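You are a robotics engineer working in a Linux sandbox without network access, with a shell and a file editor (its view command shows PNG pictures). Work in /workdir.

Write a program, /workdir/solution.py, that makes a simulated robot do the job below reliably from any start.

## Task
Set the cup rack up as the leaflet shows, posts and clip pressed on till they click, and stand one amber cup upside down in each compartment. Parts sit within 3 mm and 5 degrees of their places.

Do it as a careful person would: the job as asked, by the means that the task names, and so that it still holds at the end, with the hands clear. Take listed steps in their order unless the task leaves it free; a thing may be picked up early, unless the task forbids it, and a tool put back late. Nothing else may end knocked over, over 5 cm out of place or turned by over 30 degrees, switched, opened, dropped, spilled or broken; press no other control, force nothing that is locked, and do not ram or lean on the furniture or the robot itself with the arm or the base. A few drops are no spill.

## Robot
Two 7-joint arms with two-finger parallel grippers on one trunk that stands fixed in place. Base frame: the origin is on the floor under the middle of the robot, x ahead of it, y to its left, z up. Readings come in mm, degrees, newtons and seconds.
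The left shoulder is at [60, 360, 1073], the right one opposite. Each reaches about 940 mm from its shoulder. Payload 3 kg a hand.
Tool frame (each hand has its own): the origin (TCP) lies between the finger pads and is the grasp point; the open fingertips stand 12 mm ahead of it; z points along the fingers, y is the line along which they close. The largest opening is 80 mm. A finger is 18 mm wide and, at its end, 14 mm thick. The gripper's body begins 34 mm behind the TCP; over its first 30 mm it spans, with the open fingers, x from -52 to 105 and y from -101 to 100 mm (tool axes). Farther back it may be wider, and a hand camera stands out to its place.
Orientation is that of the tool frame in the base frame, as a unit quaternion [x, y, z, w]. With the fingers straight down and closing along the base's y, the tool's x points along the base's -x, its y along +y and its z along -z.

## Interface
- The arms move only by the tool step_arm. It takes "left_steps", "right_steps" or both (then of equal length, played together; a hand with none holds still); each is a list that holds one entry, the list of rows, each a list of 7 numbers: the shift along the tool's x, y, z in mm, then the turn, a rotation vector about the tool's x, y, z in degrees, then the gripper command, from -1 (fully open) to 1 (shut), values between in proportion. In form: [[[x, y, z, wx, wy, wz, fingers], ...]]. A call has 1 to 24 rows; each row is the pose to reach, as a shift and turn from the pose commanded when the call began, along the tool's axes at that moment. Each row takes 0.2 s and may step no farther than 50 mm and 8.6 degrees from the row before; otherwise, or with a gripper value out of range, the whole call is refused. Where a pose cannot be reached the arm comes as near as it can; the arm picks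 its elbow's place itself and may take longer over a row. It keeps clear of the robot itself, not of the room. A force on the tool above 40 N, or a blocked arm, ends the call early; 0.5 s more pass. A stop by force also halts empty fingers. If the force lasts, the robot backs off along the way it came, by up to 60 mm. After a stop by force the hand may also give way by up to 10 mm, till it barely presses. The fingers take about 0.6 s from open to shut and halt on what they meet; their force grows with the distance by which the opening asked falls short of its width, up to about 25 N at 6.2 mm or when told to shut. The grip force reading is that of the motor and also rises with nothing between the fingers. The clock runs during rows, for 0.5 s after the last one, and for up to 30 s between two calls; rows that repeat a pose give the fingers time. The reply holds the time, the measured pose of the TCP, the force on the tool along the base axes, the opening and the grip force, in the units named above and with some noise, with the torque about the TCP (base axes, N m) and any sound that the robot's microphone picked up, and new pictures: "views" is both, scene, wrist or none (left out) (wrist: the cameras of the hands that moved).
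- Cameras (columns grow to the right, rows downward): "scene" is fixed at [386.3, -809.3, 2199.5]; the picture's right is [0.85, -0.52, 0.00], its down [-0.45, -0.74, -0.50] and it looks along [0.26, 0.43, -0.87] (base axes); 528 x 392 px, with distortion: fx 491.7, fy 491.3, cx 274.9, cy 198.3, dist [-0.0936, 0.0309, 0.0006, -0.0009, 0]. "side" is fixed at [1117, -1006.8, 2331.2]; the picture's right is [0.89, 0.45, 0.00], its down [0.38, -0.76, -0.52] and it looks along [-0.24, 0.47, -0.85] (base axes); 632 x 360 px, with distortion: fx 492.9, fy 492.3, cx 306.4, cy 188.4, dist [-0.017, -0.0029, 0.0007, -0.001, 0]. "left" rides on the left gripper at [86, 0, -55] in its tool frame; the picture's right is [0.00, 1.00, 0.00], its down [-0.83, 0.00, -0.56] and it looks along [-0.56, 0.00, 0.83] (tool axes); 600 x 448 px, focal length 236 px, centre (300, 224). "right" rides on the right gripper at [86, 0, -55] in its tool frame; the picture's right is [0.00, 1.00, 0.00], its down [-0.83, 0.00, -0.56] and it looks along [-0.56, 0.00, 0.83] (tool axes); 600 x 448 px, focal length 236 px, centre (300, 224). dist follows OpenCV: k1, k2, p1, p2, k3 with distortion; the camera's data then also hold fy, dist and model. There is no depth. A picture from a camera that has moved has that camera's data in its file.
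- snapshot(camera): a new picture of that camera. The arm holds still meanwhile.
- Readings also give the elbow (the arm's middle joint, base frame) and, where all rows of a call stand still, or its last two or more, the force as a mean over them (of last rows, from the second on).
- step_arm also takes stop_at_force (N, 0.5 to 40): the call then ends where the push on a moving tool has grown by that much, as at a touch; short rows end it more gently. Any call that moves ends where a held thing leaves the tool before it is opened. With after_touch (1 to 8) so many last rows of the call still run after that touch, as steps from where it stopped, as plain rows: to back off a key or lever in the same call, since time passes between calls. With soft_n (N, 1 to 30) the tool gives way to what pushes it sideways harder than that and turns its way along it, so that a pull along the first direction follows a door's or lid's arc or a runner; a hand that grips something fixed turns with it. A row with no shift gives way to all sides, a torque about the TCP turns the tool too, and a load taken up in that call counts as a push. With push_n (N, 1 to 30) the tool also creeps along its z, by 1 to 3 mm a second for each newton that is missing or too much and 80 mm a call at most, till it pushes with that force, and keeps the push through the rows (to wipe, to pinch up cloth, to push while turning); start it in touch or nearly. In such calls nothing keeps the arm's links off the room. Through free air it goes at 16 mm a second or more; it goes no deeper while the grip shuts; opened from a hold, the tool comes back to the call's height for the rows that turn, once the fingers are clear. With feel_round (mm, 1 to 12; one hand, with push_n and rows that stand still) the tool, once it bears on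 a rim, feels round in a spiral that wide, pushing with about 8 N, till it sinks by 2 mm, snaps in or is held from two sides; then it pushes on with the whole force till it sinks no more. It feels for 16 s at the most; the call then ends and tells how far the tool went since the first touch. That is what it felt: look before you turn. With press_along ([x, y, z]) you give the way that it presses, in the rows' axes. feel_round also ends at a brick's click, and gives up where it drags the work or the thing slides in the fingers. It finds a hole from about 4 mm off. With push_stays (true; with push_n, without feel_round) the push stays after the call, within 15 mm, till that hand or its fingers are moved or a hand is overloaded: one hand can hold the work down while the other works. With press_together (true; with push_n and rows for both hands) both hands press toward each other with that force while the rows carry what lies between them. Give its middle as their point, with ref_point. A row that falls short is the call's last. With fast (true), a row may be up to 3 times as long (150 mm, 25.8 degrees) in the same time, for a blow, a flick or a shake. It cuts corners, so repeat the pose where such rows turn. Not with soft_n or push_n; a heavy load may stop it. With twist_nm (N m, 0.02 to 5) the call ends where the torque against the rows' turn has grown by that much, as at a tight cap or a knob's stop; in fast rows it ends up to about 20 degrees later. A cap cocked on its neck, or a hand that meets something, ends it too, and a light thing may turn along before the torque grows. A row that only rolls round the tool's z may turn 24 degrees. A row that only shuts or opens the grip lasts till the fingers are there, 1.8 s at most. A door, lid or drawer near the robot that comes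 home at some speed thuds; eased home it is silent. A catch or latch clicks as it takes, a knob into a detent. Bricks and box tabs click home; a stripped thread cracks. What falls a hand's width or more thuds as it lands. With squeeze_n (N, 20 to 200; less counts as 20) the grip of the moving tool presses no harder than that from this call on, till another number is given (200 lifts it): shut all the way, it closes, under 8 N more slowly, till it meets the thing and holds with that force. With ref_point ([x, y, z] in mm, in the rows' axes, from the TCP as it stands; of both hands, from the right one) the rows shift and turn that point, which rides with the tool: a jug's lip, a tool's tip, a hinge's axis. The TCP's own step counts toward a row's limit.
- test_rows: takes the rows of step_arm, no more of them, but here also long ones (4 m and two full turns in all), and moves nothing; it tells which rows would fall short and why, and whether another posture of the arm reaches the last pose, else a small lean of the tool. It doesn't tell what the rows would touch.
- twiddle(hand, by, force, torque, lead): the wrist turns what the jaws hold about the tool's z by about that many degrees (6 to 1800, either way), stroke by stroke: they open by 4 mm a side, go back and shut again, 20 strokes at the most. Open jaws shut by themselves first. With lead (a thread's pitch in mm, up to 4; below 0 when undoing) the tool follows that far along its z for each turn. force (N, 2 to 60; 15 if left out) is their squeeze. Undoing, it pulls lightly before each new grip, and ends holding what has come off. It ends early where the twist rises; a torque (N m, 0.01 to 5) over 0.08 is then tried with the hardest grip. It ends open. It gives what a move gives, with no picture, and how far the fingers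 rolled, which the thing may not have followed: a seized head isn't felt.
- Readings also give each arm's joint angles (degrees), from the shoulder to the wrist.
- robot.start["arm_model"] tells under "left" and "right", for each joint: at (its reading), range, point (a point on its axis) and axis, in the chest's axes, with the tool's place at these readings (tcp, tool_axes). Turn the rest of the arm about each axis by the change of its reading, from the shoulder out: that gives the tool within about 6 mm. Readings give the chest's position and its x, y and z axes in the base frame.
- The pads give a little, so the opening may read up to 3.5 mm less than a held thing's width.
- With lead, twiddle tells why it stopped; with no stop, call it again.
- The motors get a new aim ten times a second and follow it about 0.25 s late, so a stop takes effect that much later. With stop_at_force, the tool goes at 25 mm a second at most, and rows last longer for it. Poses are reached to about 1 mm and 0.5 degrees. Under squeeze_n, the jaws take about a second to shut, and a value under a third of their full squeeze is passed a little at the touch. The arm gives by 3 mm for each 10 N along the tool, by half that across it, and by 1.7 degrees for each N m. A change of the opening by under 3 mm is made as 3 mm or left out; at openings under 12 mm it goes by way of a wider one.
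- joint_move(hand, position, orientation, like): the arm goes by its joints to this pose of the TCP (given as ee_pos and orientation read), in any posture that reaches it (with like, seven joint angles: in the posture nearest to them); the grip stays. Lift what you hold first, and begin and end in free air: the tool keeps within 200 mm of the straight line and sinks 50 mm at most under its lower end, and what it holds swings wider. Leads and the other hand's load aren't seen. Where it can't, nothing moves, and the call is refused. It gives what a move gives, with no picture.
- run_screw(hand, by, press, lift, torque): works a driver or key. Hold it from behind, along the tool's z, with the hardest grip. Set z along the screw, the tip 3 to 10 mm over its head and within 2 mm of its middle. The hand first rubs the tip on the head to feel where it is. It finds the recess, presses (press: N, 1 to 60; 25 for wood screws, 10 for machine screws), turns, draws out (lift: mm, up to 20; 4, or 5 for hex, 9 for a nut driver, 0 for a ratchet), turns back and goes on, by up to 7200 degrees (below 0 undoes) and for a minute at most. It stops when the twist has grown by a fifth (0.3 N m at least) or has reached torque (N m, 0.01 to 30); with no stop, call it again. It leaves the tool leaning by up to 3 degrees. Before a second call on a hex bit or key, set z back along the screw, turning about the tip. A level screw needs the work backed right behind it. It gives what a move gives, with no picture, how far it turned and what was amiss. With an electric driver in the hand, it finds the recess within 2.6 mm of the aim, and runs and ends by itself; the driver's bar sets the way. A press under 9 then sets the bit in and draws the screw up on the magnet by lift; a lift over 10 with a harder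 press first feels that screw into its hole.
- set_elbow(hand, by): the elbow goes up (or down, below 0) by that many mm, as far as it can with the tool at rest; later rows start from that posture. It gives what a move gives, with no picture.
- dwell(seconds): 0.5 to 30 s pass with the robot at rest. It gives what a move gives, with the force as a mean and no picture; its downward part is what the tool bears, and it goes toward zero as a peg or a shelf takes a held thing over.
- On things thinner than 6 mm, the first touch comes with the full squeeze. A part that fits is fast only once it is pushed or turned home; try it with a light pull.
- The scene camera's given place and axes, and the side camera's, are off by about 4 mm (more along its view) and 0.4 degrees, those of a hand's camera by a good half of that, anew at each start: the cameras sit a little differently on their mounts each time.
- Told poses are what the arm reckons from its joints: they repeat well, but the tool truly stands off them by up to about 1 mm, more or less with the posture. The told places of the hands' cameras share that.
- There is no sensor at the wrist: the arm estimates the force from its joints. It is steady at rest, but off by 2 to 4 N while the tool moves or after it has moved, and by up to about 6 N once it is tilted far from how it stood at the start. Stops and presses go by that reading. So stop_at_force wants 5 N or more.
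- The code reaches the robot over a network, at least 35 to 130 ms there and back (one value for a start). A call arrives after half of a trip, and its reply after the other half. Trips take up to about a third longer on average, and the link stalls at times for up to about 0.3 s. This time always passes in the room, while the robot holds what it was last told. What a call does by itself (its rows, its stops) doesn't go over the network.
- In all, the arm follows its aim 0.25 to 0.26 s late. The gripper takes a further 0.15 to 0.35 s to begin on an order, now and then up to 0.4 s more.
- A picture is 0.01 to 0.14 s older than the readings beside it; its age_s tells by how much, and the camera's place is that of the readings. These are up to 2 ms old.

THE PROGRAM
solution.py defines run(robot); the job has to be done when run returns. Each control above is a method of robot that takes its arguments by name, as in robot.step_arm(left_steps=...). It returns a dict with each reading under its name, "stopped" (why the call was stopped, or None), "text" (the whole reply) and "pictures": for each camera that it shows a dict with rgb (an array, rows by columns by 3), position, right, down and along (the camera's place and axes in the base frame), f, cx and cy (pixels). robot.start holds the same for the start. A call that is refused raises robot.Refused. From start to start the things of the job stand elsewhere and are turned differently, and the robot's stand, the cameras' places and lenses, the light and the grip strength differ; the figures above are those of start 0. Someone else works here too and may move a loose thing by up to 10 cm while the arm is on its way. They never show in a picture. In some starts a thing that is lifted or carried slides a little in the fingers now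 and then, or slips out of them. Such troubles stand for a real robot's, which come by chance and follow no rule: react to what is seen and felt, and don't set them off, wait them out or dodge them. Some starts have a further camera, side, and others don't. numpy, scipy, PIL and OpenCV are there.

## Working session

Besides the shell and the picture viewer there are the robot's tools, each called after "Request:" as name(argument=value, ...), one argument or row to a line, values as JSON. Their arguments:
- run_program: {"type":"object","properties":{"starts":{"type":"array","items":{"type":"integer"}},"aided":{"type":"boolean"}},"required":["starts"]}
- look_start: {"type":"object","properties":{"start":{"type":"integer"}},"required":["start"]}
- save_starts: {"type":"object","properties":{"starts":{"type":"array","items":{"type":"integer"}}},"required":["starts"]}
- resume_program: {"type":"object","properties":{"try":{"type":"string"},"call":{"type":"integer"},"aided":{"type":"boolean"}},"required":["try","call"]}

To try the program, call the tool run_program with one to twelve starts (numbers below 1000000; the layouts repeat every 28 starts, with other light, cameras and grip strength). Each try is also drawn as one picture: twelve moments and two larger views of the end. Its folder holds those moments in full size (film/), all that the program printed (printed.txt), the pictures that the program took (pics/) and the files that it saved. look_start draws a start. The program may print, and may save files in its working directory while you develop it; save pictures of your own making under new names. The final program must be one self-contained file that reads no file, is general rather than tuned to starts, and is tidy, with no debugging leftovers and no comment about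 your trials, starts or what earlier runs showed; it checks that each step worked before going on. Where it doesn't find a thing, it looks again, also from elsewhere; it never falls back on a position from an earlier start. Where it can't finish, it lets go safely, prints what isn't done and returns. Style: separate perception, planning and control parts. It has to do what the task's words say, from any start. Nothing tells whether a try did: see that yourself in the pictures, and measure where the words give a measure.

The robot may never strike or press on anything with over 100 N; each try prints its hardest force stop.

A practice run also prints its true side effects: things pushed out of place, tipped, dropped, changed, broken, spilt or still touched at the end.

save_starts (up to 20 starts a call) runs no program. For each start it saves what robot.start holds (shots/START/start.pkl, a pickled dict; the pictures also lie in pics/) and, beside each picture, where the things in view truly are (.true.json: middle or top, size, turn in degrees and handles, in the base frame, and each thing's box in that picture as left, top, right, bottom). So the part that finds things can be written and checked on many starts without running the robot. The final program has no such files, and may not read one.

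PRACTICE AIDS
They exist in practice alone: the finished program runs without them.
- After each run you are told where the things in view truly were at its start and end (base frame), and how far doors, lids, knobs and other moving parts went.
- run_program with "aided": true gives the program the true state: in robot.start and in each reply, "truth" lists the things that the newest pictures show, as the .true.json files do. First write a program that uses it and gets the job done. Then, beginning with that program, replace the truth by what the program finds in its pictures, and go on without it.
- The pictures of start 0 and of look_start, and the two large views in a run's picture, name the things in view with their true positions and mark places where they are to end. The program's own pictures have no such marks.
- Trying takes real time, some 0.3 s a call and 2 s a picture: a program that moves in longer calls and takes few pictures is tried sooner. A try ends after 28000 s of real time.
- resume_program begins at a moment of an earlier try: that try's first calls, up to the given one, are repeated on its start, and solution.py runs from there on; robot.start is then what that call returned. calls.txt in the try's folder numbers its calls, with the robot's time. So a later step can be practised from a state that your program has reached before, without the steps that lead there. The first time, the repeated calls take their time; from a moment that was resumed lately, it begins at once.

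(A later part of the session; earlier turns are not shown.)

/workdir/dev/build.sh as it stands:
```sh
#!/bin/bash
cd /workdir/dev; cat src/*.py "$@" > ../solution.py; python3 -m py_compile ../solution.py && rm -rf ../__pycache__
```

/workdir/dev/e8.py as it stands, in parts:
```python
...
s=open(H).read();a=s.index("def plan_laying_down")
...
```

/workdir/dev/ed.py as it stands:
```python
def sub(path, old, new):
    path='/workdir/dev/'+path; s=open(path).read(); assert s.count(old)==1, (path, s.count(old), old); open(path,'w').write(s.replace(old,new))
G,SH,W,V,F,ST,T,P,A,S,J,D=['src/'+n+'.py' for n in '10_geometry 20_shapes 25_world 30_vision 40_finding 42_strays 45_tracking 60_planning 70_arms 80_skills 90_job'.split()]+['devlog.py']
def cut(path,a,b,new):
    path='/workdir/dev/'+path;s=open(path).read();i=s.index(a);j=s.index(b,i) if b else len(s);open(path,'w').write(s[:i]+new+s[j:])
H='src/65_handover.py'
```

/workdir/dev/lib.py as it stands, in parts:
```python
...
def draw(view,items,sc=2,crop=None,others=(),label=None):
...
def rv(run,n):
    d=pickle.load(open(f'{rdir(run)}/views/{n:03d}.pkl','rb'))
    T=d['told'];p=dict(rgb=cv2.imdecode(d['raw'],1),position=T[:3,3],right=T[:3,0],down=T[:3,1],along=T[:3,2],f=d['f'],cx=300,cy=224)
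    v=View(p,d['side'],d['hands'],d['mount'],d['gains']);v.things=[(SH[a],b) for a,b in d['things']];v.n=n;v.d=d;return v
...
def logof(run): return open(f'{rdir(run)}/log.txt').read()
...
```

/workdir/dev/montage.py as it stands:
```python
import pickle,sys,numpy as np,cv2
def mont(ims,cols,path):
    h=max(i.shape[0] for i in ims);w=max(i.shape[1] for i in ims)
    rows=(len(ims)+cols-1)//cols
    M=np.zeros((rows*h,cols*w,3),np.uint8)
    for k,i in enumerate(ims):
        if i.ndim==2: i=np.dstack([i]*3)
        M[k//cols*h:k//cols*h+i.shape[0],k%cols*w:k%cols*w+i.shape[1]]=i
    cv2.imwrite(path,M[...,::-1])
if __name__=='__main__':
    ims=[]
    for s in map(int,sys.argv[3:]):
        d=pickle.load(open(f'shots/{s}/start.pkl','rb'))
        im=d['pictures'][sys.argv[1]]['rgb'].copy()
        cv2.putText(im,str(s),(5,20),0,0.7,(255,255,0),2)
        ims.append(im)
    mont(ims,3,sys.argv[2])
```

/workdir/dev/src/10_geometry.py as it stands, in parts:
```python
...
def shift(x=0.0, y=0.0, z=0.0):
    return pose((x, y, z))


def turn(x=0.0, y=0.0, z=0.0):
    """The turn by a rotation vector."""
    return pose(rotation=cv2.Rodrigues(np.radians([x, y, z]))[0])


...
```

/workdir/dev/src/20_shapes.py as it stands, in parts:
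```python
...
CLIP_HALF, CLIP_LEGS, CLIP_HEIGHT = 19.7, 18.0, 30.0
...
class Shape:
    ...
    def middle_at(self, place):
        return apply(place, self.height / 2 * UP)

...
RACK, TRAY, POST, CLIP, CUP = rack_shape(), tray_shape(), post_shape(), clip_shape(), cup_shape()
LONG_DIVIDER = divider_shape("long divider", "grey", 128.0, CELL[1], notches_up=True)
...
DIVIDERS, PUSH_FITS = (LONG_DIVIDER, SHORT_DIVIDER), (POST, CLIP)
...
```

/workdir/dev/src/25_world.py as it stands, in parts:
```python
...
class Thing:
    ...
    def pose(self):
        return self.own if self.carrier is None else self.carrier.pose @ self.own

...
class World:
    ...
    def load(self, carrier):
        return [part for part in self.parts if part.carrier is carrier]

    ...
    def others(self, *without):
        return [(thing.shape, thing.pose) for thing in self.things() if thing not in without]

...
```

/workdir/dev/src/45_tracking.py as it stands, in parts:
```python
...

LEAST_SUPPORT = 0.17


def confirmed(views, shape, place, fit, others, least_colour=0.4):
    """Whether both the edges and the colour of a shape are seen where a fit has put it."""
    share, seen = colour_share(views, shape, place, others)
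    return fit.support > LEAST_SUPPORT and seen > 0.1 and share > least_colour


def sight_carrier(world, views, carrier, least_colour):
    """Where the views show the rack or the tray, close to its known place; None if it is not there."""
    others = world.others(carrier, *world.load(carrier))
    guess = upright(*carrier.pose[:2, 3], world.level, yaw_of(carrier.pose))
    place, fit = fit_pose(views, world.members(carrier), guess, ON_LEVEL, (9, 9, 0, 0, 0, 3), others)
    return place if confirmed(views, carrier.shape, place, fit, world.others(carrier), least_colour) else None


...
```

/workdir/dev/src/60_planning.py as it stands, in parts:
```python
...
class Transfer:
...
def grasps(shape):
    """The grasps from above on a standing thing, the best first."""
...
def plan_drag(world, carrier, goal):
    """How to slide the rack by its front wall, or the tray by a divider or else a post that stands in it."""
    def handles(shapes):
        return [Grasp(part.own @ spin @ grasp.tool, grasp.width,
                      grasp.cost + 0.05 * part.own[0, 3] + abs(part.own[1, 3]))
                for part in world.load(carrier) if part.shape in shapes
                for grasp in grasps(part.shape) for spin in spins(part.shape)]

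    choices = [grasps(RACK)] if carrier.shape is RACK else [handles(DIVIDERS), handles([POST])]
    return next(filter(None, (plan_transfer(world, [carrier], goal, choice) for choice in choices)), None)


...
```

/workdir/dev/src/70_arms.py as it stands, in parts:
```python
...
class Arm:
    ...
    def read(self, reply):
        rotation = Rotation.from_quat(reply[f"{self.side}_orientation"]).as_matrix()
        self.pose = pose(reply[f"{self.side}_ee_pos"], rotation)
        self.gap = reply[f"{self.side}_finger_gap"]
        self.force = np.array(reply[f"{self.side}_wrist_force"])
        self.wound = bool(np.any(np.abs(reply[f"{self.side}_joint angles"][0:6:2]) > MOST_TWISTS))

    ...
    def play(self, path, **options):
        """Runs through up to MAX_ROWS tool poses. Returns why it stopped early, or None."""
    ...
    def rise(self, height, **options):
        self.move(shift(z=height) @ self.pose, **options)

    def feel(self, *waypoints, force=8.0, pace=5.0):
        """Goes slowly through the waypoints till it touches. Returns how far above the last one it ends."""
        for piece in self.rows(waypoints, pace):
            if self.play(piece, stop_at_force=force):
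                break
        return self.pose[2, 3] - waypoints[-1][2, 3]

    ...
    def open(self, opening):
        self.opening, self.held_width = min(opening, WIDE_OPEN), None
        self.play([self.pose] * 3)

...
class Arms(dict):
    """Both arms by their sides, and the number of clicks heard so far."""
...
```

```bash
cd /workdir/dev; cat > e10.py <<'E'
from ed import *
sub(T,"LEAST_SUPPORT = 0.17\n","LEAST_SUPPORT, CLEAR_SUPPORT = 0.17, 0.42\n")
sub(T,'''    """Where the views show the rack or the tray, close to its known place; None if it is not there."""''','''    """Where the views show the rack or the tray, close to its known place; None if it is not there.

    Clear edges make up for the colour that glare takes from it.
    """''')
sub(T,"    return place if confirmed(views, carrier.shape, place, fit, world.others(carrier), least_colour) else None","    if fit.support > CLEAR_SUPPORT:\n        least_colour /= 2\n    return place if confirmed(views, carrier.shape, place, fit, world.others(carrier), least_colour) else None")
sub(P,"    choices = [grasps(RACK)] if carrier.shape is RACK else [handles(DIVIDERS), handles([POST])]","    clipped = any(part.shape is CLIP for part in world.load(carrier))\n    bare_wall = [grasp for grasp in grasps(RACK) if not clipped or abs(grasp.tool[1, 3]) > 2 * CLIP_HALF]\n    choices = [bare_wall] if carrier.shape is RACK else [handles(DIVIDERS), handles([POST])]")
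E
python3 e10.py; cat > t17.py <<'E'
import re,glob,numpy as np,collections
rows=collections.defaultdict(list)
for f in sorted(glob.glob('../runs/02*/log.txt')):
    L=open(f).read().split('\n');ctx=''
    for i,l in enumerate(L):
        if 'TROUBLE the load' in l: break
        m=re.match(r'#\d+ look . (\S+)',l)
        if m: ctx=m.group(1)
        m=re.match(r'\s+(ok|NO) (post|clip|cup|\w+ divider) \[(.*?)\].* s (\S+) (\d+) c (\S+) (\S+)',l)
        if m: rows[ctx,m.group(2)].append((float(m.group(6)),float(m.group(4)),float(m.group(7)),m.group(1)))
for k,r in sorted(rows.items()):
    if len(r)>15 and 'review' not in k[0]: print(k,len(r),'NO',sum(x[3]=='NO' for x in r),'c',sorted(x[0] for x in r)[:5],'s',sorted(x[1] for x in r)[:5],'seen',sorted(x[2] for x in r)[:2])
E
python3 t17.py; grep -n "TROUBLE\|FOUND\|rescue\|DROP" ../runs/024_start7/log.txt | cut -c1-190
```

```text
('fetch/take', 'clip') 21 NO 0 c [0.96, 0.96, 0.97, 0.98, 0.98] s [0.47, 0.48, 0.5, 0.5, 0.52] seen [1.0, 1.0]
('fetch/take', 'cup') 169 NO 1 c [0.0, 0.57, 0.57, 0.57, 0.59] s [0.06, 0.21, 0.25, 0.25, 0.25] seen [1.0, 1.0]
('fetch/take', 'long divider') 67 NO 0 c [0.99, 1.0, 1.0, 1.0, 1.0] s [0.44, 0.45, 0.46, 0.47, 0.5] seen [0.88, 0.9]
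('fetch/take', 'post') 97 NO 0 c [0.96, 0.96, 0.97, 0.98, 0.98] s [0.42, 0.42, 0.43, 0.43, 0.45] seen [1.0, 1.0]
('fetch/take', 'short divider') 59 NO 0 c [0.89, 0.96, 0.98, 0.99, 1.0] s [0.5, 0.53, 0.54, 0.54, 0.55] seen [0.85, 0.9]
('insert/both_views', 'clip') 20 NO 0 c [0.95, 0.95, 0.96, 0.96, 0.97] s [0.28, 0.35, 0.35, 0.37, 0.38] seen [0.63, 0.63]
('insert/both_views', 'cup') 169 NO 0 c [0.75, 0.77, 0.78, 0.8, 0.82] s [0.22, 0.23, 0.24, 0.25, 0.25] seen [1.0, 1.0]
('insert/both_views', 'long divider') 65 NO 0 c [0.99, 0.99, 1.0, 1.0, 1.0] s [0.32, 0.33, 0.33, 0.35, 0.36] seen [0.72, 0.72]
('insert/both_views', 'post') 96 NO 0 c [0.95, 0.96, 0.96, 0.96, 0.96] s [0.27, 0.28, 0.28, 0.29, 0.3] seen [1.0, 1.0]
('insert/both_views', 'short divider') 60 NO 0 c [0.55, 0.55, 0.55, 0.56, 0.56] s [0.44, 0.44, 0.45, 0.45, 0.45] seen [0.8, 0.8]
('let_go/both_views', 'clip') 20 NO 0 c [0.9, 0.95, 0.95, 0.96, 0.96] s [0.35, 0.37, 0.39, 0.4, 0.41] seen [1.0, 1.0]
('let_go/both_views', 'cup') 169 NO 0 c [0.66, 0.69, 0.69, 0.7, 0.7] s [0.25, 0.25, 0.27, 0.27, 0.27] seen [0.88, 0.88]
('let_go/both_views', 'long divider') 62 NO 0 c [0.99, 1.0, 1.0, 1.0, 1.0] s [0.33, 0.37, 0.37, 0.39, 0.39] seen [0.9, 0.9]
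('let_go/both_views', 'post') 92 NO 0 c [0.99, 0.99, 0.99, 0.99, 0.99] s [0.32, 0.33, 0.34, 0.34, 0.34] seen [1.0, 1.0]
('let_go/both_views', 'short divider') 55 NO 0 c [0.8, 0.85, 0.85, 0.86, 0.87] s [0.35, 0.36, 0.36, 0.37, 0.38] seen [0.8, 0.8]
('survey/overviews', 'cup') 315 NO 0 c [0.67, 0.68, 0.69, 0.7, 0.7] s [0.18, 0.19, 0.24, 0.25, 0.25] seen [1.0, 1.0]
67:DROP planned far long divider 60.06
69:DROP now
71:TROUBLE the load slipped in the left hand
133:   FOUND long divider [56, 58, 61, 63] [703.9 211.5 765.1] t90 true ([682.0, 227.0, 770.0], 7) ([705.0, 211.0, 764.0], 90)
135:   rescue left [686.7  98.8 776.9] lean 0.18 w 44.0 21 (0, 0, -28) cpu 7.27
137:   rescue left [686.7  98.8 776.9] lean 0.18 w 44.0 21 (0, 0, -28) cpu 7.33
139:   rescue left [686.7  98.8 776.9] lean 0.18 w 44.0 21 (0, 0, -28) cpu 7.09
147:TROUBLE the fingers shut to 52 mm instead of 44 mm
197:TROUBLE the fingers shut to 0 mm instead of 4 mm
255:   FOUND long divider [103, 105, 108, 110] [705.3 212.7 764.8] t90 true ([705.0, 212.0, 764.0], 90) ([682.0, 228.0, 770.0], 7)
257:   rescue left [688.9  98.3 770.1] lean 15.24 w 44.0 21 (0, 0, -28) cpu 7.45
259:   rescue left [688.9  98.3 770.1] lean 15.24 w 44.0 21 (0, 0, -28) cpu 7.7
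261:   rescue left [688.9  98.3 770.1] lean 15.24 w 44.0 21 (0, 0, -28) cpu 7.8
269:TROUBLE the fingers shut to 51 mm instead of 44 mm
331:   FOUND long divider [132, 134, 137, 139] [705.3 214.1 764.6] t90 true ([706.0, 213.0, 764.0], 90) ([683.0, 229.0, 770.0], 7)
333:   rescue left [722.3 335.4 773.4] lean 44.86 w 44.0 13 (0, 0, 14) cpu 5.79
340:TROUBLE the fingers shut to 8 mm instead of 44 mm
394:   FOUND long divider [159, 161, 164, 166] none
411:   FOUND long divider [169, 171, 174, 176] [ 695.3 -281.   743.3] t65 true
428:   FOUND clip [178, 180, 183, 185] [598.4 146.1 763. ] t2 true
430:   rescue none cpu 2.82
439:TROUBLE the fingers shut to 8 mm instead of 4 mm
502:   FOUND long divider [206, 208, 211, 213] [689.1 216.1 768.7] t20 true ([684.0, 226.0, 770.0], 7) ([689.0, 215.0, 769.0], 21)
504:   rescue right [661.  135.1 781.8] lean 19.69 w 4.0 15 (0, 0, 0) cpu 1.18
511:TROUBLE the fingers shut to 10 mm instead of 4 mm
572:   FOUND long divider [233, 235, 238, 240] [692.5 214.9 770.1] t21 true ([688.0, 225.0, 770.0], 7) ([693.0, 214.0, 769.0], 21)
574:   rescue right [670.3 161.9 787.6] lean 20.72 w 4.0 15 (0, 0, 0) cpu 1.05
581:TROUBLE the fingers shut to 9 mm instead of 4 mm
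640:   FOUND long divider [260, 262, 265, 267] [705.1 253.1 771.1] t158 true
642:   rescue left [723.3 336.7 783.1] lean 49.09 w 4.0 15 (0, 0, 0) cpu 1.26
649:TROUBLE the fingers shut to 11 mm instead of 4 mm
707:   FOUND long divider [287, 289, 292, 294] [697.9 213.3 768.8] t20 true ([693.0, 223.0, 770.0], 7) ([698.0, 213.0, 769.0], 21)
715:TROUBLE the fingers met something on their way down
775:   FOUND long divider [313, 315, 318, 320] [697.7 213.  770.5] t23 true ([693.0, 223.0, 770.0], 7) ([698.0, 213.0, 769.0], 21)
777:   rescue right [677.  159.6 782.4] lean 22.66 w 4.0 15 (0, 0, 0) cpu 1.43
784:TROUBLE the fingers shut to 9 mm instead of 4 mm
840:   FOUND long divider [340, 342, 345, 347] [719.6 208.1 758.8] t65 true ([700.0, 222.0, 770.0], 7) ([720.0, 208.0, 758.0], 64)
855:   rescue none cpu 5.4
```

```bash
cd /workdir/dev; grep -n "CLEAR_SUPPORT\|bare_wall" src/*.py | cut -c1-140; sed -n '140,147p;186,198p' ../runs/024_start7/log.txt | cut -c1-170; echo; grep -n "TROUBLE\|FOUND\|rescue\|DROP" ../runs/024_start13/log.txt | sed -n '7,40p' | cut -c1-170
```

```text
src/45_tracking.py:5:LEAST_SUPPORT, CLEAR_SUPPORT = 0.17, 0.42
src/45_tracking.py:22:    if fit.support > CLEAR_SUPPORT:
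src/60_planning.py:256:    bare_wall = [grasp for grasp in grasps(RACK) if not clipped or abs(grasp.tool[1, 3]) > 2 * CLIP_HALF]
src/60_planning.py:257:    choices = [bare_wall] if carrier.shape is RACK else [handles(DIVIDERS), handles([POST])]
#64 t180 w270 clear_way/park R [ 637.9 -428.7 1000.5] g 80.0 F [-0.1  0.4 -0.5] j -59 17 56  
#65 t183 w272 take/go L [686.1  98.3 826.9] g 65.3 F [-0.3  1.7  0.8] j 3 43 22  
#66 look L fetch/take
    ok tray [721.1 221.4 740.7] -9.0 d [ 1.  -0.4  0.6 -0.   0.  -0.1] s 0.31 815 c 1.0 0.24
    ok long divider [726.4 207.3 765. ] -64.2 d [ 0.3 -0.2 -0.1  0.   0.  -0. ] s 0.63 141 c 1.0 0.53
#67 t187 w276 lower_fingers/feel L [687.5  97.8 774. ] g 65.1 F [0.  2.3 2. ] j 4 49 20  
#68 t189 w284 grip/open L [687.7  98.5 773.9] g 51.9 F [-0.2  4.4  2.5] j 4 49 20  
TROUBLE the fingers shut to 52 mm instead of 44 mm
    ok cup [ 695.1 -335.7  748.3] 0.0 d [-0.7  2.1 -0.   0.   0.  -0. ] s 0.27 303 c 0.85 1.0
    ok cup [ 694.6 -420.5  748.1] 0.0 d [-1.4  3.  -0.2  0.   0.  -0. ] s 0.29 304 c 0.87 1.0
    ok cup [ 776.  -335.4  748.5] 0.0 d [-0.5  2.4 -0.3  0.  -0.   0. ] s 0.33 306 c 0.84 1.0
    ok cup [ 694.9 -503.9  748.8] 0.0 d [ 0.1 -0.3 -0.2  0.   0.   0. ] s 0.35 290 c 0.86 1.0
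   plan left cost 15.35 lean 12.02 roll -94.62 -61.23 spare 128.59 18.37 cpu 0.33
#84 t232 w349 take/go L [724.6 259.5 837.6] g 19.5 F [0.3 1.8 1.9] j -21 44 32  
#85 look L fetch/take
    ok tray [721.4 221.9 740.5] -8.4 d [ 0.1 -0.4  0.5  0.1  0.1 -0.1] s 0.3 1690 c 0.83 0.18
    ok long divider [723.4 218.  748.2] -8.2 d [ 5.4 -1.  -0.   0.   0.   0.1] s 0.21 261 c 0.97 1.0
#86 t236 w352 lower_fingers/feel L [728.1 257.3 788.5] g 19.5 F [0.4 2.1 1.5] j -19 50 29  
#87 t238 w353 grip/open L [728.1 257.4 788.6] g 0.0 F [-0.9  1.1  1. ] j -19 50 30  
TROUBLE the fingers shut to 0 mm instead of 4 mm
== looking again

371:   rescue left [735.1 302.7 782.4] lean 30.08 w 4.0 15 (0, 0, 0) cpu 1.04
379:DROP planned near long divider 51.57
382:DROP now
384:TROUBLE the load slipped in the left hand
437:TROUBLE the long divider is not where it was
490:TROUBLE the long divider is not where it was
548:   FOUND long divider [186, 188, 191, 193] [703.  161.5 759.5] t67 true ([703.0, 162.0, 758.0], 66)
551:   rescue left [704.1  53.4 769.1] lean 37.18 w 44.0 21 (0, 0, 28) cpu 1.49
553:   rescue left [704.1  53.4 769.1] lean 37.18 w 44.0 21 (0, 0, 28) cpu 1.52
555:   rescue left [709.4 218.4 771. ] lean 1.31 w 44.0 15 (22, 0, 0) cpu 2.47
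565:   rescue left [704.1  53.4 769.1] lean 37.18 w 44.0 21 (0, 0, 28) cpu 1.44
573:TROUBLE the fingers shut to 26 mm instead of 44 mm
577:TROUBLE the left arm fell short
643:   FOUND long divider [222, 224, 227, 229] [742.2 147.5 759.9] t67 true ([743.0, 148.0, 758.0], 66)
660:   rescue left [698.8 129.  771.6] lean 2.3 w 44.0 15 (22, 0, 0) cpu 3.74
668:TROUBLE the fingers shut to 11 mm instead of 44 mm
672:TROUBLE the left arm fell short
727:   FOUND long divider [260, 262, 265, 267] [714.3 150.6 762.8] t67 true ([715.0, 152.0, 758.0], 66)
745:   FOUND clip [270, 272, 275, 277] [618.1  99.  767.3] t1 true
762:   rescue left [683.2  70.1 765.1] lean 1.6 w 44.0 15 (22, 0, 0) cpu 3.13
771:TROUBLE the load slipped in the left hand
775:TROUBLE the left arm fell short
```

```bash
cd /workdir/dev; sed -n '355,372p;566,579p;661,668p;763,771p' ../runs/024_start13/log.txt | grep -v " cup " | cut -c1-210; cat > t18.py <<'E'
from lib import *
import re
ims=[]
for run,lines in(((24,7),(142,192)),((24,13),(566,661,763))):
    L=logof(run).split('\n')
    for k in lines:
        n=int(re.search(r'#(\d+) look . fetch/take','\n'.join(L[k-2:])).group(1));v=rv(run,n)
        ims.append(draw(v,[t for t in v.things if t[0] is LONG_DIVIDER],1,label=(run,n))[:330,80:520])
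v=rv((24,13),222);ims.append(draw(v,[],2,crop=((730,150,760),440,330)))
cv2.imwrite('/tmp/a.png',np.vstack([np.hstack(ims[:3]),np.hstack(ims[3:])])[...,::-1])
E
python3 t18.py
```

```text
#124 look R insert/both_views
#125 look L insert/both_views
    ok rack [ 789.4 -124.5  740.6] -7.5 d [ 0.3 -0.7  0.1  0.1  0.1  0.1] s 0.57 665 c 0.88 0.69
    ok rack [ 787.9 -124.7  741.3] -7.8 d [-1.1 -1.1  0.8 -0.2  0.  -0.2] s 0.46 718 c 0.76 0.66
    ok long divider [ 826.3 -129.5  813.5] -7.5 d [ 0.4 -0.6 -0.4  0.   0.   0.1] s 0.43 565 c 1.0 0.85
#126 t315 w452 insert/feel R [ 820.2 -169.4  786. ] g 3.5 F [-1.8 -1.   0.5] j -9 70 36  19 (right hand): the force on the tool changed by as much as was asked
#127 t316 w453 release/open R [ 820.2 -169.3  786.1] g 14.7 F [-1.4 -0.8  0.5] j -9 70 36  
#128 t318 w455 let_go/release R [ 819.6 -169.4  846.3] g 14.7 F [-1.1 -0.3 -0.3] j -10 64 38  
#129 look R let_go/both_views
#130 look L let_go/both_views
    ok rack [ 789.6 -123.8  740.3] -7.5 d [ 0.1  0.6 -0.2  0.   0.2 -0. ] s 0.55 880 c 0.85 0.55
    ok rack [ 788.  -124.6  740.9] -7.8 d [-1.4 -0.3  0.4 -0.1  0.2 -0.3] s 0.4 1227 c 0.78 0.94
    ok long divider [ 825.8 -127.7  746.8] -7.5 d [ 0.1  0.9  0.7 -0.  -0.   0. ] s 0.37 652 c 1.0 1.0
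    sits far long divider [0.1 0.9 0.7] [-0. -0.  0.]
   plan right cost 0.71 lean 0.0 roll 60.47 65.53 spare 134.96 227.73 cpu 0.01
   plan none cpu 0.18
   rescue left [735.1 302.7 782.4] lean 30.08 w 4.0 15 (0, 0, 0) cpu 1.04
#131 t323 w460 take/go L [734.7 302.4 832.2] g 18.9 F [-0.8  0.   1.9] j -41 56 48  
#200 t512 w721 clear_way/park R [ 640.3 -430.6  999.1] g 80.0 F [-0.7  0.  -0.8] j -27 11 21  
#201 t516 w724 take/go L [710.   50.1 818.7] g 64.6 F [-1.7 -0.6  3. ] j 4 59 19  
#202 look L fetch/take
    ok tray [721.5 188.6 740.4] -1.7 d [ 0.6  1.3 -0.1 -0.  -0.1 -0.1] s 0.4 441 c 1.0 0.17
    ok long divider [723.9 162.  750.7] -1.6 d [ 0.1 -0.3  0.1 -0.  -0.  -0. ] s 0.5 205 c 1.0 0.45
#203 t520 w727 lower_fingers/feel L [704.3  54.8 765.4] g 64.6 F [-0.8  0.2  1.6] j 5 63 18  
#204 t526 w739 grip/open L [707.1  54.  780.3] g 25.6 F [-9.6  1.7 29.4] j 4 61 19  
TROUBLE the fingers shut to 26 mm instead of 44 mm
== looking again
#205 t529 w746 back_off/open L [713.1  54.2 795.2] g 37.4 F [-1.1 -0.7  1.6] j 4 59 19   left hand out of reach, approached as far as the arm can: row 1 (row 1: the arm can't take that pose from this posture; s
#206 t532 w749 back_off/rise L [704.5  55.  876.3] g 37.4 F [-1.1  0.4  2.1] j 3 49 19  
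TROUBLE the left arm fell short
TEXT "time: 531.5\nleft_ee_pos: [704.5, 55.0, 876.3]\nleft_orientation: [-0.535, 0.784, -0.138, -0.282]\nleft_wrist_force: [-1.1, 0.4, 2.1]\nleft_wrist_torque: [0.12, -0.05, 0.0]\nleft_finger_gap: 37.4\nleft_gr
== looking again
#239 t626 w875 take/go L [740.5 147.7 834.4] g 58.9 F [-0.3  0.6 -1.1] j 7 46 12  
#240 t629 w877 take/go L [700.  128.6 821.7] g 58.9 F [-0.8 -0.1 -0.9] j 23 42 -4  
#241 look L fetch/take
    ok tray [722.8 180.3 740.4] -13.2 d [-1.  -0.5 -0.1  0.   0.4  0. ] s 0.29 1247 c 0.97 0.41
    ok long divider [719.1 152.5 751. ] 166.7 d [-0.2  0.5  0.4  0.   0.  -0. ] s 0.52 428 c 1.0 1.0
#242 t634 w882 lower_fingers/feel L [698.4 128.4 771. ] g 58.9 F [-1.6  1.2  1.2] j 24 48 -4  14 (left hand): the force on the tool changed by as much as was asked
#243 t640 w895 grip/open L [699.8 126.1 782. ] g 10.6 F [-7.   0.4 17.3] j 24 46 -4  
TROUBLE the fingers shut to 11 mm instead of 44 mm
#287 t759 w1050 take/go L [731.9 118.5 831.8] g 58.6 F [-1.5  1.6  0.2] j 25 46 -7  
#288 t763 w1052 take/go L [684.9  69.  815.5] g 58.6 F [-2.4  1.8 -0.7] j 44 47 -23  
#289 look L fetch/take
    ok tray [722.8 179.  741.1] -13.1 d [-0.6 -0.6  0.6 -0.2 -0.2 -0. ] s 0.34 1088 c 0.96 0.36
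    ok long divider [718.8 148.8 750.9] 166.9 d [ 0.   0.3 -0.   0.   0.   0. ] s 0.58 443 c 1.0 1.0
#290 t767 w1057 lower_fingers/feel L [681.7  69.9 761.8] g 58.2 F [-4.2  1.8  4.5] j 43 52 -21  
#291 t768 w1061 grip/open L [682.4  70.2 762. ] g 40.3 F [-1.   1.5  5. ] j 43 52 -21  
#292 t770 w1065 fetch/rise L [687.1  68.2 784.3] g 10.6 F [ 1.9 -2.1 19. ] j 43 50 -22  3 (left hand): the held thing left the tool
TROUBLE the load slipped in the left hand
```

View /tmp/a.png

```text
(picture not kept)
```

```bash
cd /workdir/dev; sed -n '241,244p' ../runs/024_start13/calls.txt | cut -c1-160; cat > x_raise.py <<'E'


def run(robot):
    np.set_printoptions(precision=1,suppress=True)
    arms=Arms(robot);a=arms['left']
    def show(w):
        r=robot.snapshot(camera='left')
        print(w,a.pose[:3,3],a.gap,a.force,[(t['centre'],t['tilt']) for t in r['truth'] if t['name']=='long divider' and t['centre'][1]>0])
    show('start');a.open(0.0);show('shut')
    for k in range(2): print(a.play([shift(z=z)@a.pose for z in(3,7,11,15,20)]));show('rise')
E
./build.sh x_raise.py
```

```text
241 629.5 s snapshot
242 633.6 s step_arm
243 639.6 s step_arm
244 642.4 s step_arm
```

Request:
resume_program(
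  try="024_start13",
  call=242,
  aided=true,
)

```text
start 13: the program ran to its end; ended at 642 s after 7 calls; force stops 0; side effects: none; picture: runs/025_start13/film.png
truly, at the start (base frame, mm): cup rack middle [789.0, -124.0, 771.0], turned -98.0 degrees; long divider middle [755.0, 187.0, 770.0], turned -92.0 degrees; long divider middle [803.0, 185.0, 770.0], turned -92.0 degrees; short divider middle [851.0, 184.0, 770.0], turned -92.0 degrees; short divider middle [899.0, 182.0, 770.0], turned -92.0 degrees; amber cup middle [855.0, -336.0, 796.0], turned -90.0 degrees; amber cup middle [855.0, -420.0, 796.0], turned -90.0 degrees; amber cup middle [855.0, -504.0, 796.0], turned -90.0 degrees; amber cup middle [775.0, -336.0, 796.0], turned -90.0 degrees; amber cup middle [775.0, -420.0, 796.0], turned -90.0 degrees; amber cup middle [775.0, -504.0, 796.0], turned -90.0 degrees; amber cup middle [695.0, -336.0, 796.0], turned -90.0 degrees; amber cup middle [695.0, -420.0, 796.0], turned -90.0 degrees; amber cup middle [695.0, -504.0, 796.0], turned -90.0 degrees; stacking post middle [697.0, 301.0, 778.0], turned -92.0 degrees; stacking post middle [695.0, 251.0, 778.0], turned -92.0 degrees
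truly, at the end (base frame, mm): cup rack middle [843.0, -131.0, 771.0], turned -98.0 degrees; long divider middle [879.0, -135.0, 768.0], turned -98.0 degrees; long divider middle [726.0, 152.0, 758.0], turned -102.0 degrees; short divider middle [807.0, 163.0, 770.0], turned -102.0 degrees; short divider middle [853.0, 155.0, 770.0], turned -102.0 degrees; amber cup middle [855.0, -336.0, 796.0], turned -90.0 degrees; amber cup middle [855.0, -420.0, 796.0], turned -90.0 degrees; amber cup middle [855.0, -504.0, 796.0], turned -90.0 degrees; amber cup middle [775.0, -336.0, 796.0], turned -90.0 degrees; amber cup middle [775.0, -420.0, 796.0], turned -90.0 degrees; amber cup middle [775.0, -504.0, 796.0], turned -90.0 degrees; amber cup middle [695.0, -336.0, 796.0], turned -90.0 degrees; amber cup middle [695.0, -420.0, 796.0], turned -90.0 degrees; amber cup middle [695.0, -504.0, 796.0], turned -90.0 degrees; stacking post middle [673.0, 307.0, 778.0], turned -102.0 degrees; stacking post middle [663.0, 258.0, 778.0], turned -103.0 degrees
start [698.4 128.5 771. ] 58.9 [-1.6  1.2  1.2] [([700.0, 158.0, 758.0], 66)]
shut [698.  127.8 778.1] 8.3 [-8.8  2.6 14.6] [([719.0, 153.0, 758.0], 66)]
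stopped in row 4 (left hand): the held thing left the tool; the commanded pose is now the measured one
rise [697.9 128.4 781.4] 0.0 [-3.   0.7  1.8] [([726.0, 151.0, 758.0], 66)]
None
rise [698.1 128.3 801.6] 0.0 [-1.5  2.7 -1.3] [([726.0, 152.0, 758.0], 66)]
```

```bash
cd /workdir/dev; cat > x_raise.py <<'E'


def run(robot):
    np.set_printoptions(precision=1,suppress=True)
    arms=Arms(robot);a=arms['left']
    def show(w):
        r=robot.snapshot(camera='left')
        print(w,a.pose[:3,3],a.gap,a.force,[(t['centre'],t['tilt']) for t in r['truth'] if t['name']=='long divider' and t['centre'][1]>0])
    a.rise(6);a.open(51);a.feel(shift(z=-21)@a.pose,force=8);show('low');a.open(0.0);show('shut')
    for k in range(2): print(a.play([shift(z=z)@a.pose for z in(3,7,11,15,20)]));show('rise')
    print(a.play([shift(z=20*k)@a.pose@turn(y=5*k) for k in(1,2,3,4,3,2,2,2,2,2,2,2,2,2,2)]));show('swing')
E
./build.sh x_raise.py
```

```text
(no output)
```

Request:
resume_program(
  try="024_start13",
  call=242,
  aided=true,
)

```text
start 13: the program ran to its end; ended at 650 s after 12 calls; force stops 0; side effects: none; picture: runs/026_start13/film.png
truly, at the start (base frame, mm): cup rack middle [789.0, -124.0, 771.0], turned -98.0 degrees; long divider middle [755.0, 187.0, 770.0], turned -92.0 degrees; long divider middle [803.0, 185.0, 770.0], turned -92.0 degrees; short divider middle [851.0, 184.0, 770.0], turned -92.0 degrees; short divider middle [899.0, 182.0, 770.0], turned -92.0 degrees; amber cup middle [855.0, -336.0, 796.0], turned -90.0 degrees; amber cup middle [855.0, -420.0, 796.0], turned -90.0 degrees; amber cup middle [855.0, -504.0, 796.0], turned -90.0 degrees; amber cup middle [775.0, -336.0, 796.0], turned -90.0 degrees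; amber cup middle [775.0, -420.0, 796.0], turned -90.0 degrees; amber cup middle [775.0, -504.0, 796.0], turned -90.0 degrees; amber cup middle [695.0, -336.0, 796.0], turned -90.0 degrees; amber cup middle [695.0, -420.0, 796.0], turned -90.0 degrees; amber cup middle [695.0, -504.0, 796.0], turned -90.0 degrees; stacking post middle [697.0, 301.0, 778.0], turned -92.0 degrees; stacking post middle [695.0, 251.0, 778.0], turned -92.0 degrees
truly, at the end (base frame, mm): cup rack middle [843.0, -131.0, 771.0], turned -98.0 degrees; long divider middle [879.0, -135.0, 768.0], turned -98.0 degrees; long divider middle [724.0, 152.0, 758.0], turned -102.0 degrees; short divider middle [801.0, 164.0, 770.0], turned -102.0 degrees; short divider middle [851.0, 155.0, 770.0], turned -102.0 degrees; amber cup middle [855.0, -336.0, 796.0], turned -90.0 degrees; amber cup middle [855.0, -420.0, 796.0], turned -90.0 degrees; amber cup middle [855.0, -504.0, 796.0], turned -90.0 degrees; amber cup middle [775.0, -336.0, 796.0], turned -90.0 degrees; amber cup middle [775.0, -420.0, 796.0], turned -90.0 degrees; amber cup middle [775.0, -504.0, 796.0], turned -90.0 degrees; amber cup middle [695.0, -336.0, 796.0], turned -90.0 degrees; amber cup middle [695.0, -420.0, 796.0], turned -90.0 degrees; amber cup middle [695.0, -504.0, 796.0], turned -90.0 degrees; stacking post middle [662.0, 260.0, 778.0], turned -103.0 degrees; stacking post middle [651.0, 211.0, 778.0], turned -103.0 degrees
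low [698.7 128.3 770.9] 50.9 [-1.6  1.3 -1.1] [([700.0, 158.0, 758.0], 66)]
shut [699.  127.6 778.1] 8.0 [-6.8  1.4 12.9] [([720.0, 153.0, 758.0], 66)]
stopped in row 4 (left hand): the held thing left the tool; the commanded pose is now the measured one
rise [697.9 128.  781.1] 0.0 [-1.8  0.3  0. ] [([724.0, 152.0, 758.0], 66)]
None
rise [697.8 128.3 801.5] 0.0 [-0.5  1.5 -1.3] [([724.0, 152.0, 758.0], 66)]
None
swing [698.3 127.7 841.3] 0.0 [-1.3  1.2  0.1] [([724.0, 152.0, 758.0], 66)]
```

Request:
resume_program(
  try="024_start13",
  call=290,
  aided=true,
)

```text
start 13: the program ran to its end; ended at 780 s after 12 calls; force stops 0; side effects: cup rack long is still touched; picture: runs/027_start13/film.png
truly, at the start (base frame, mm): cup rack middle [789.0, -124.0, 771.0], turned -98.0 degrees; long divider middle [755.0, 187.0, 770.0], turned -92.0 degrees; long divider middle [803.0, 185.0, 770.0], turned -92.0 degrees; short divider middle [851.0, 184.0, 770.0], turned -92.0 degrees; short divider middle [899.0, 182.0, 770.0], turned -92.0 degrees; amber cup middle [855.0, -336.0, 796.0], turned -90.0 degrees; amber cup middle [855.0, -420.0, 796.0], turned -90.0 degrees; amber cup middle [855.0, -504.0, 796.0], turned -90.0 degrees; amber cup middle [775.0, -336.0, 796.0], turned -90.0 degrees; amber cup middle [775.0, -420.0, 796.0], turned -90.0 degrees; amber cup middle [775.0, -504.0, 796.0], turned -90.0 degrees; amber cup middle [695.0, -336.0, 796.0], turned -90.0 degrees; amber cup middle [695.0, -420.0, 796.0], turned -90.0 degrees; amber cup middle [695.0, -504.0, 796.0], turned -90.0 degrees; stacking post middle [697.0, 301.0, 778.0], turned -92.0 degrees; stacking post middle [695.0, 251.0, 778.0], turned -92.0 degrees
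truly, at the end (base frame, mm): cup rack middle [843.0, -131.0, 771.0], turned -98.0 degrees; long divider middle [879.0, -135.0, 768.0], turned -98.0 degrees; long divider middle [700.0, 150.0, 810.0], turned -103.0 degrees; short divider middle [786.0, 165.0, 770.0], turned -103.0 degrees; short divider middle [831.0, 156.0, 770.0], turned -103.0 degrees; amber cup middle [855.0, -336.0, 796.0], turned -90.0 degrees; amber cup middle [855.0, -420.0, 796.0], turned -90.0 degrees; amber cup middle [855.0, -504.0, 796.0], turned -90.0 degrees; amber cup middle [775.0, -336.0, 796.0], turned -90.0 degrees; amber cup middle [775.0, -420.0, 796.0], turned -90.0 degrees; amber cup middle [775.0, -504.0, 796.0], turned -90.0 degrees; amber cup middle [695.0, -336.0, 796.0], turned -90.0 degrees; amber cup middle [695.0, -420.0, 796.0], turned -90.0 degrees; amber cup middle [695.0, -504.0, 796.0], turned -90.0 degrees; stacking post middle [632.0, 213.0, 778.0], turned -103.0 degrees; stacking post middle [622.0, 164.0, 778.0], turned -107.0 degrees
low [683.2  70.4 762.1] 50.6 [-1.   0.1 -0.1] [([701.0, 154.0, 758.0], 66)]
shut [681.9  69.9 762.6] 40.0 [-2.9  0.2  1.1] [([701.0, 154.0, 758.0], 65)]
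None
rise [684.2  68.3 787. ] 3.5 [-0.6  0.1  8.2] [([703.0, 152.0, 770.0], 1)]
None
rise [682.1  69.8 801.6] 3.5 [-1.1  1.2 -0.7] [([701.0, 154.0, 785.0], 1)]
None
swing [681.9  70.1 841.5] 3.5 [-2.1  1.   0.1] [([700.0, 150.0, 810.0], 10)]
```

```bash
cd /workdir/dev; cat > t19.py <<'E'
from lib import *
for n in(202,241,289):
    v=rv((24,13),n);print(n,Counter(s.name for s,_ in v.things),[s.middle_at(p).round() for s,p in v.things if s is POST])
E
python3 t19.py; sed -n '580,660p' ../runs/024_start13/log.txt | grep -v " cup \| rack \|plan " | grep "post\|clip\| tray\|==" | cut -c1-130 | head -24
```

```text
202 Counter({'cup': 9, 'post': 4, 'long divider': 2, 'short divider': 2, 'rack': 1, 'tray': 1, 'clip': 1}) [array([620., 153., 780.]), array([621., 203., 779.]), array([623., 253., 779.]), array([625., 304., 778.])]
241 Counter({'cup': 9, 'post': 4, 'long divider': 2, 'short divider': 2, 'rack': 1, 'tray': 1, 'clip': 1}) [array([618., 167., 781.]), array([629., 216., 780.]), array([641., 265., 779.]), array([653., 313., 779.])]
289 Counter({'cup': 9, 'post': 4, 'long divider': 2, 'short divider': 2, 'rack': 1, 'tray': 1, 'clip': 1}) [array([617., 167., 780.]), array([629., 215., 779.]), array([640., 264., 778.]), array([652., 312., 778.])]
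    NO clip [629.2  91.  747.8] -1.4 d [10.4  1.3 -0.1  0.   0.   0.7] s 0.03 122 c 0.13 1.0
    NO clip [629.2  90.7 748.2] -1.0 d [10.7  1.4 -0.1  0.   0.   0.7] s 0.03 122 c 0.12 1.0
    ok tray [765.7 170.4 741.7] -12.7 d [ 0.   0.  -0.   0.  -0.1  0. ] s 0.26 2493 c 0.93 0.75
    ok post [659.4 156.3 749.4] -12.7 d [-0.7  0.1  0.   0.   0.   0. ] s 0.25 182 c 0.48 1.0
    ok post [670.4 205.1 749.1] -12.7 d [-0.2 -0.  -0.   0.   0.   0. ] s 0.25 183 c 0.42 1.0
    ok post [681.9 253.8 748.2] -12.6 d [-0.1  0.2  0.  -0.   0.  -0. ] s 0.29 183 c 0.64 1.0
    ok post [693.4 302.7 748.2] -12.6 d [ 0.3 -0.4  0.2 -0.   0.  -0. ] s 0.39 182 c 0.9 1.0
    ok clip [645.6  93.9 748.8] -13.1 d [-0.3  1.1 -0.1 -0.   0.  -0.4] s 0.27 244 c 0.52 1.0
    ok tray [765.5 170.2 742. ] -12.7 d [-0.1 -0.2  1.5 -0.1 -0.1 -0.1] s 0.26 1215 c 0.9 0.55
    ok tray [764.9 170.6 741.3] -12.8 d [-0.8  0.   0.8 -0.   0.1 -0.1] s 0.36 1297 c 0.81 0.7
    ok tray [765.4 171.9 740.3] -12.6 d [-0.6  1.5 -0.2  0.1  0.1  0.1] s 0.41 1148 c 0.94 0.62
    ok tray [766.1 170.1 741.2] -12.7 d [ 0.5 -0.2  0.7 -0.3 -0.2 -0.1] s 0.39 1216 c 0.9 0.64
== drawing the tray near
    ok tray [766.  171.  741.2] -12.8 d [ 0.2  0.7  0.6 -0.1  0.2 -0.2] s 0.33 1081 c 0.89 0.36
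    ok tray [723.9 180.6 741.5] -13.2 d [ 3.8  0.8  0.9 -0.   0.6 -0.5] s 0.35 1161 c 0.97 0.39
```

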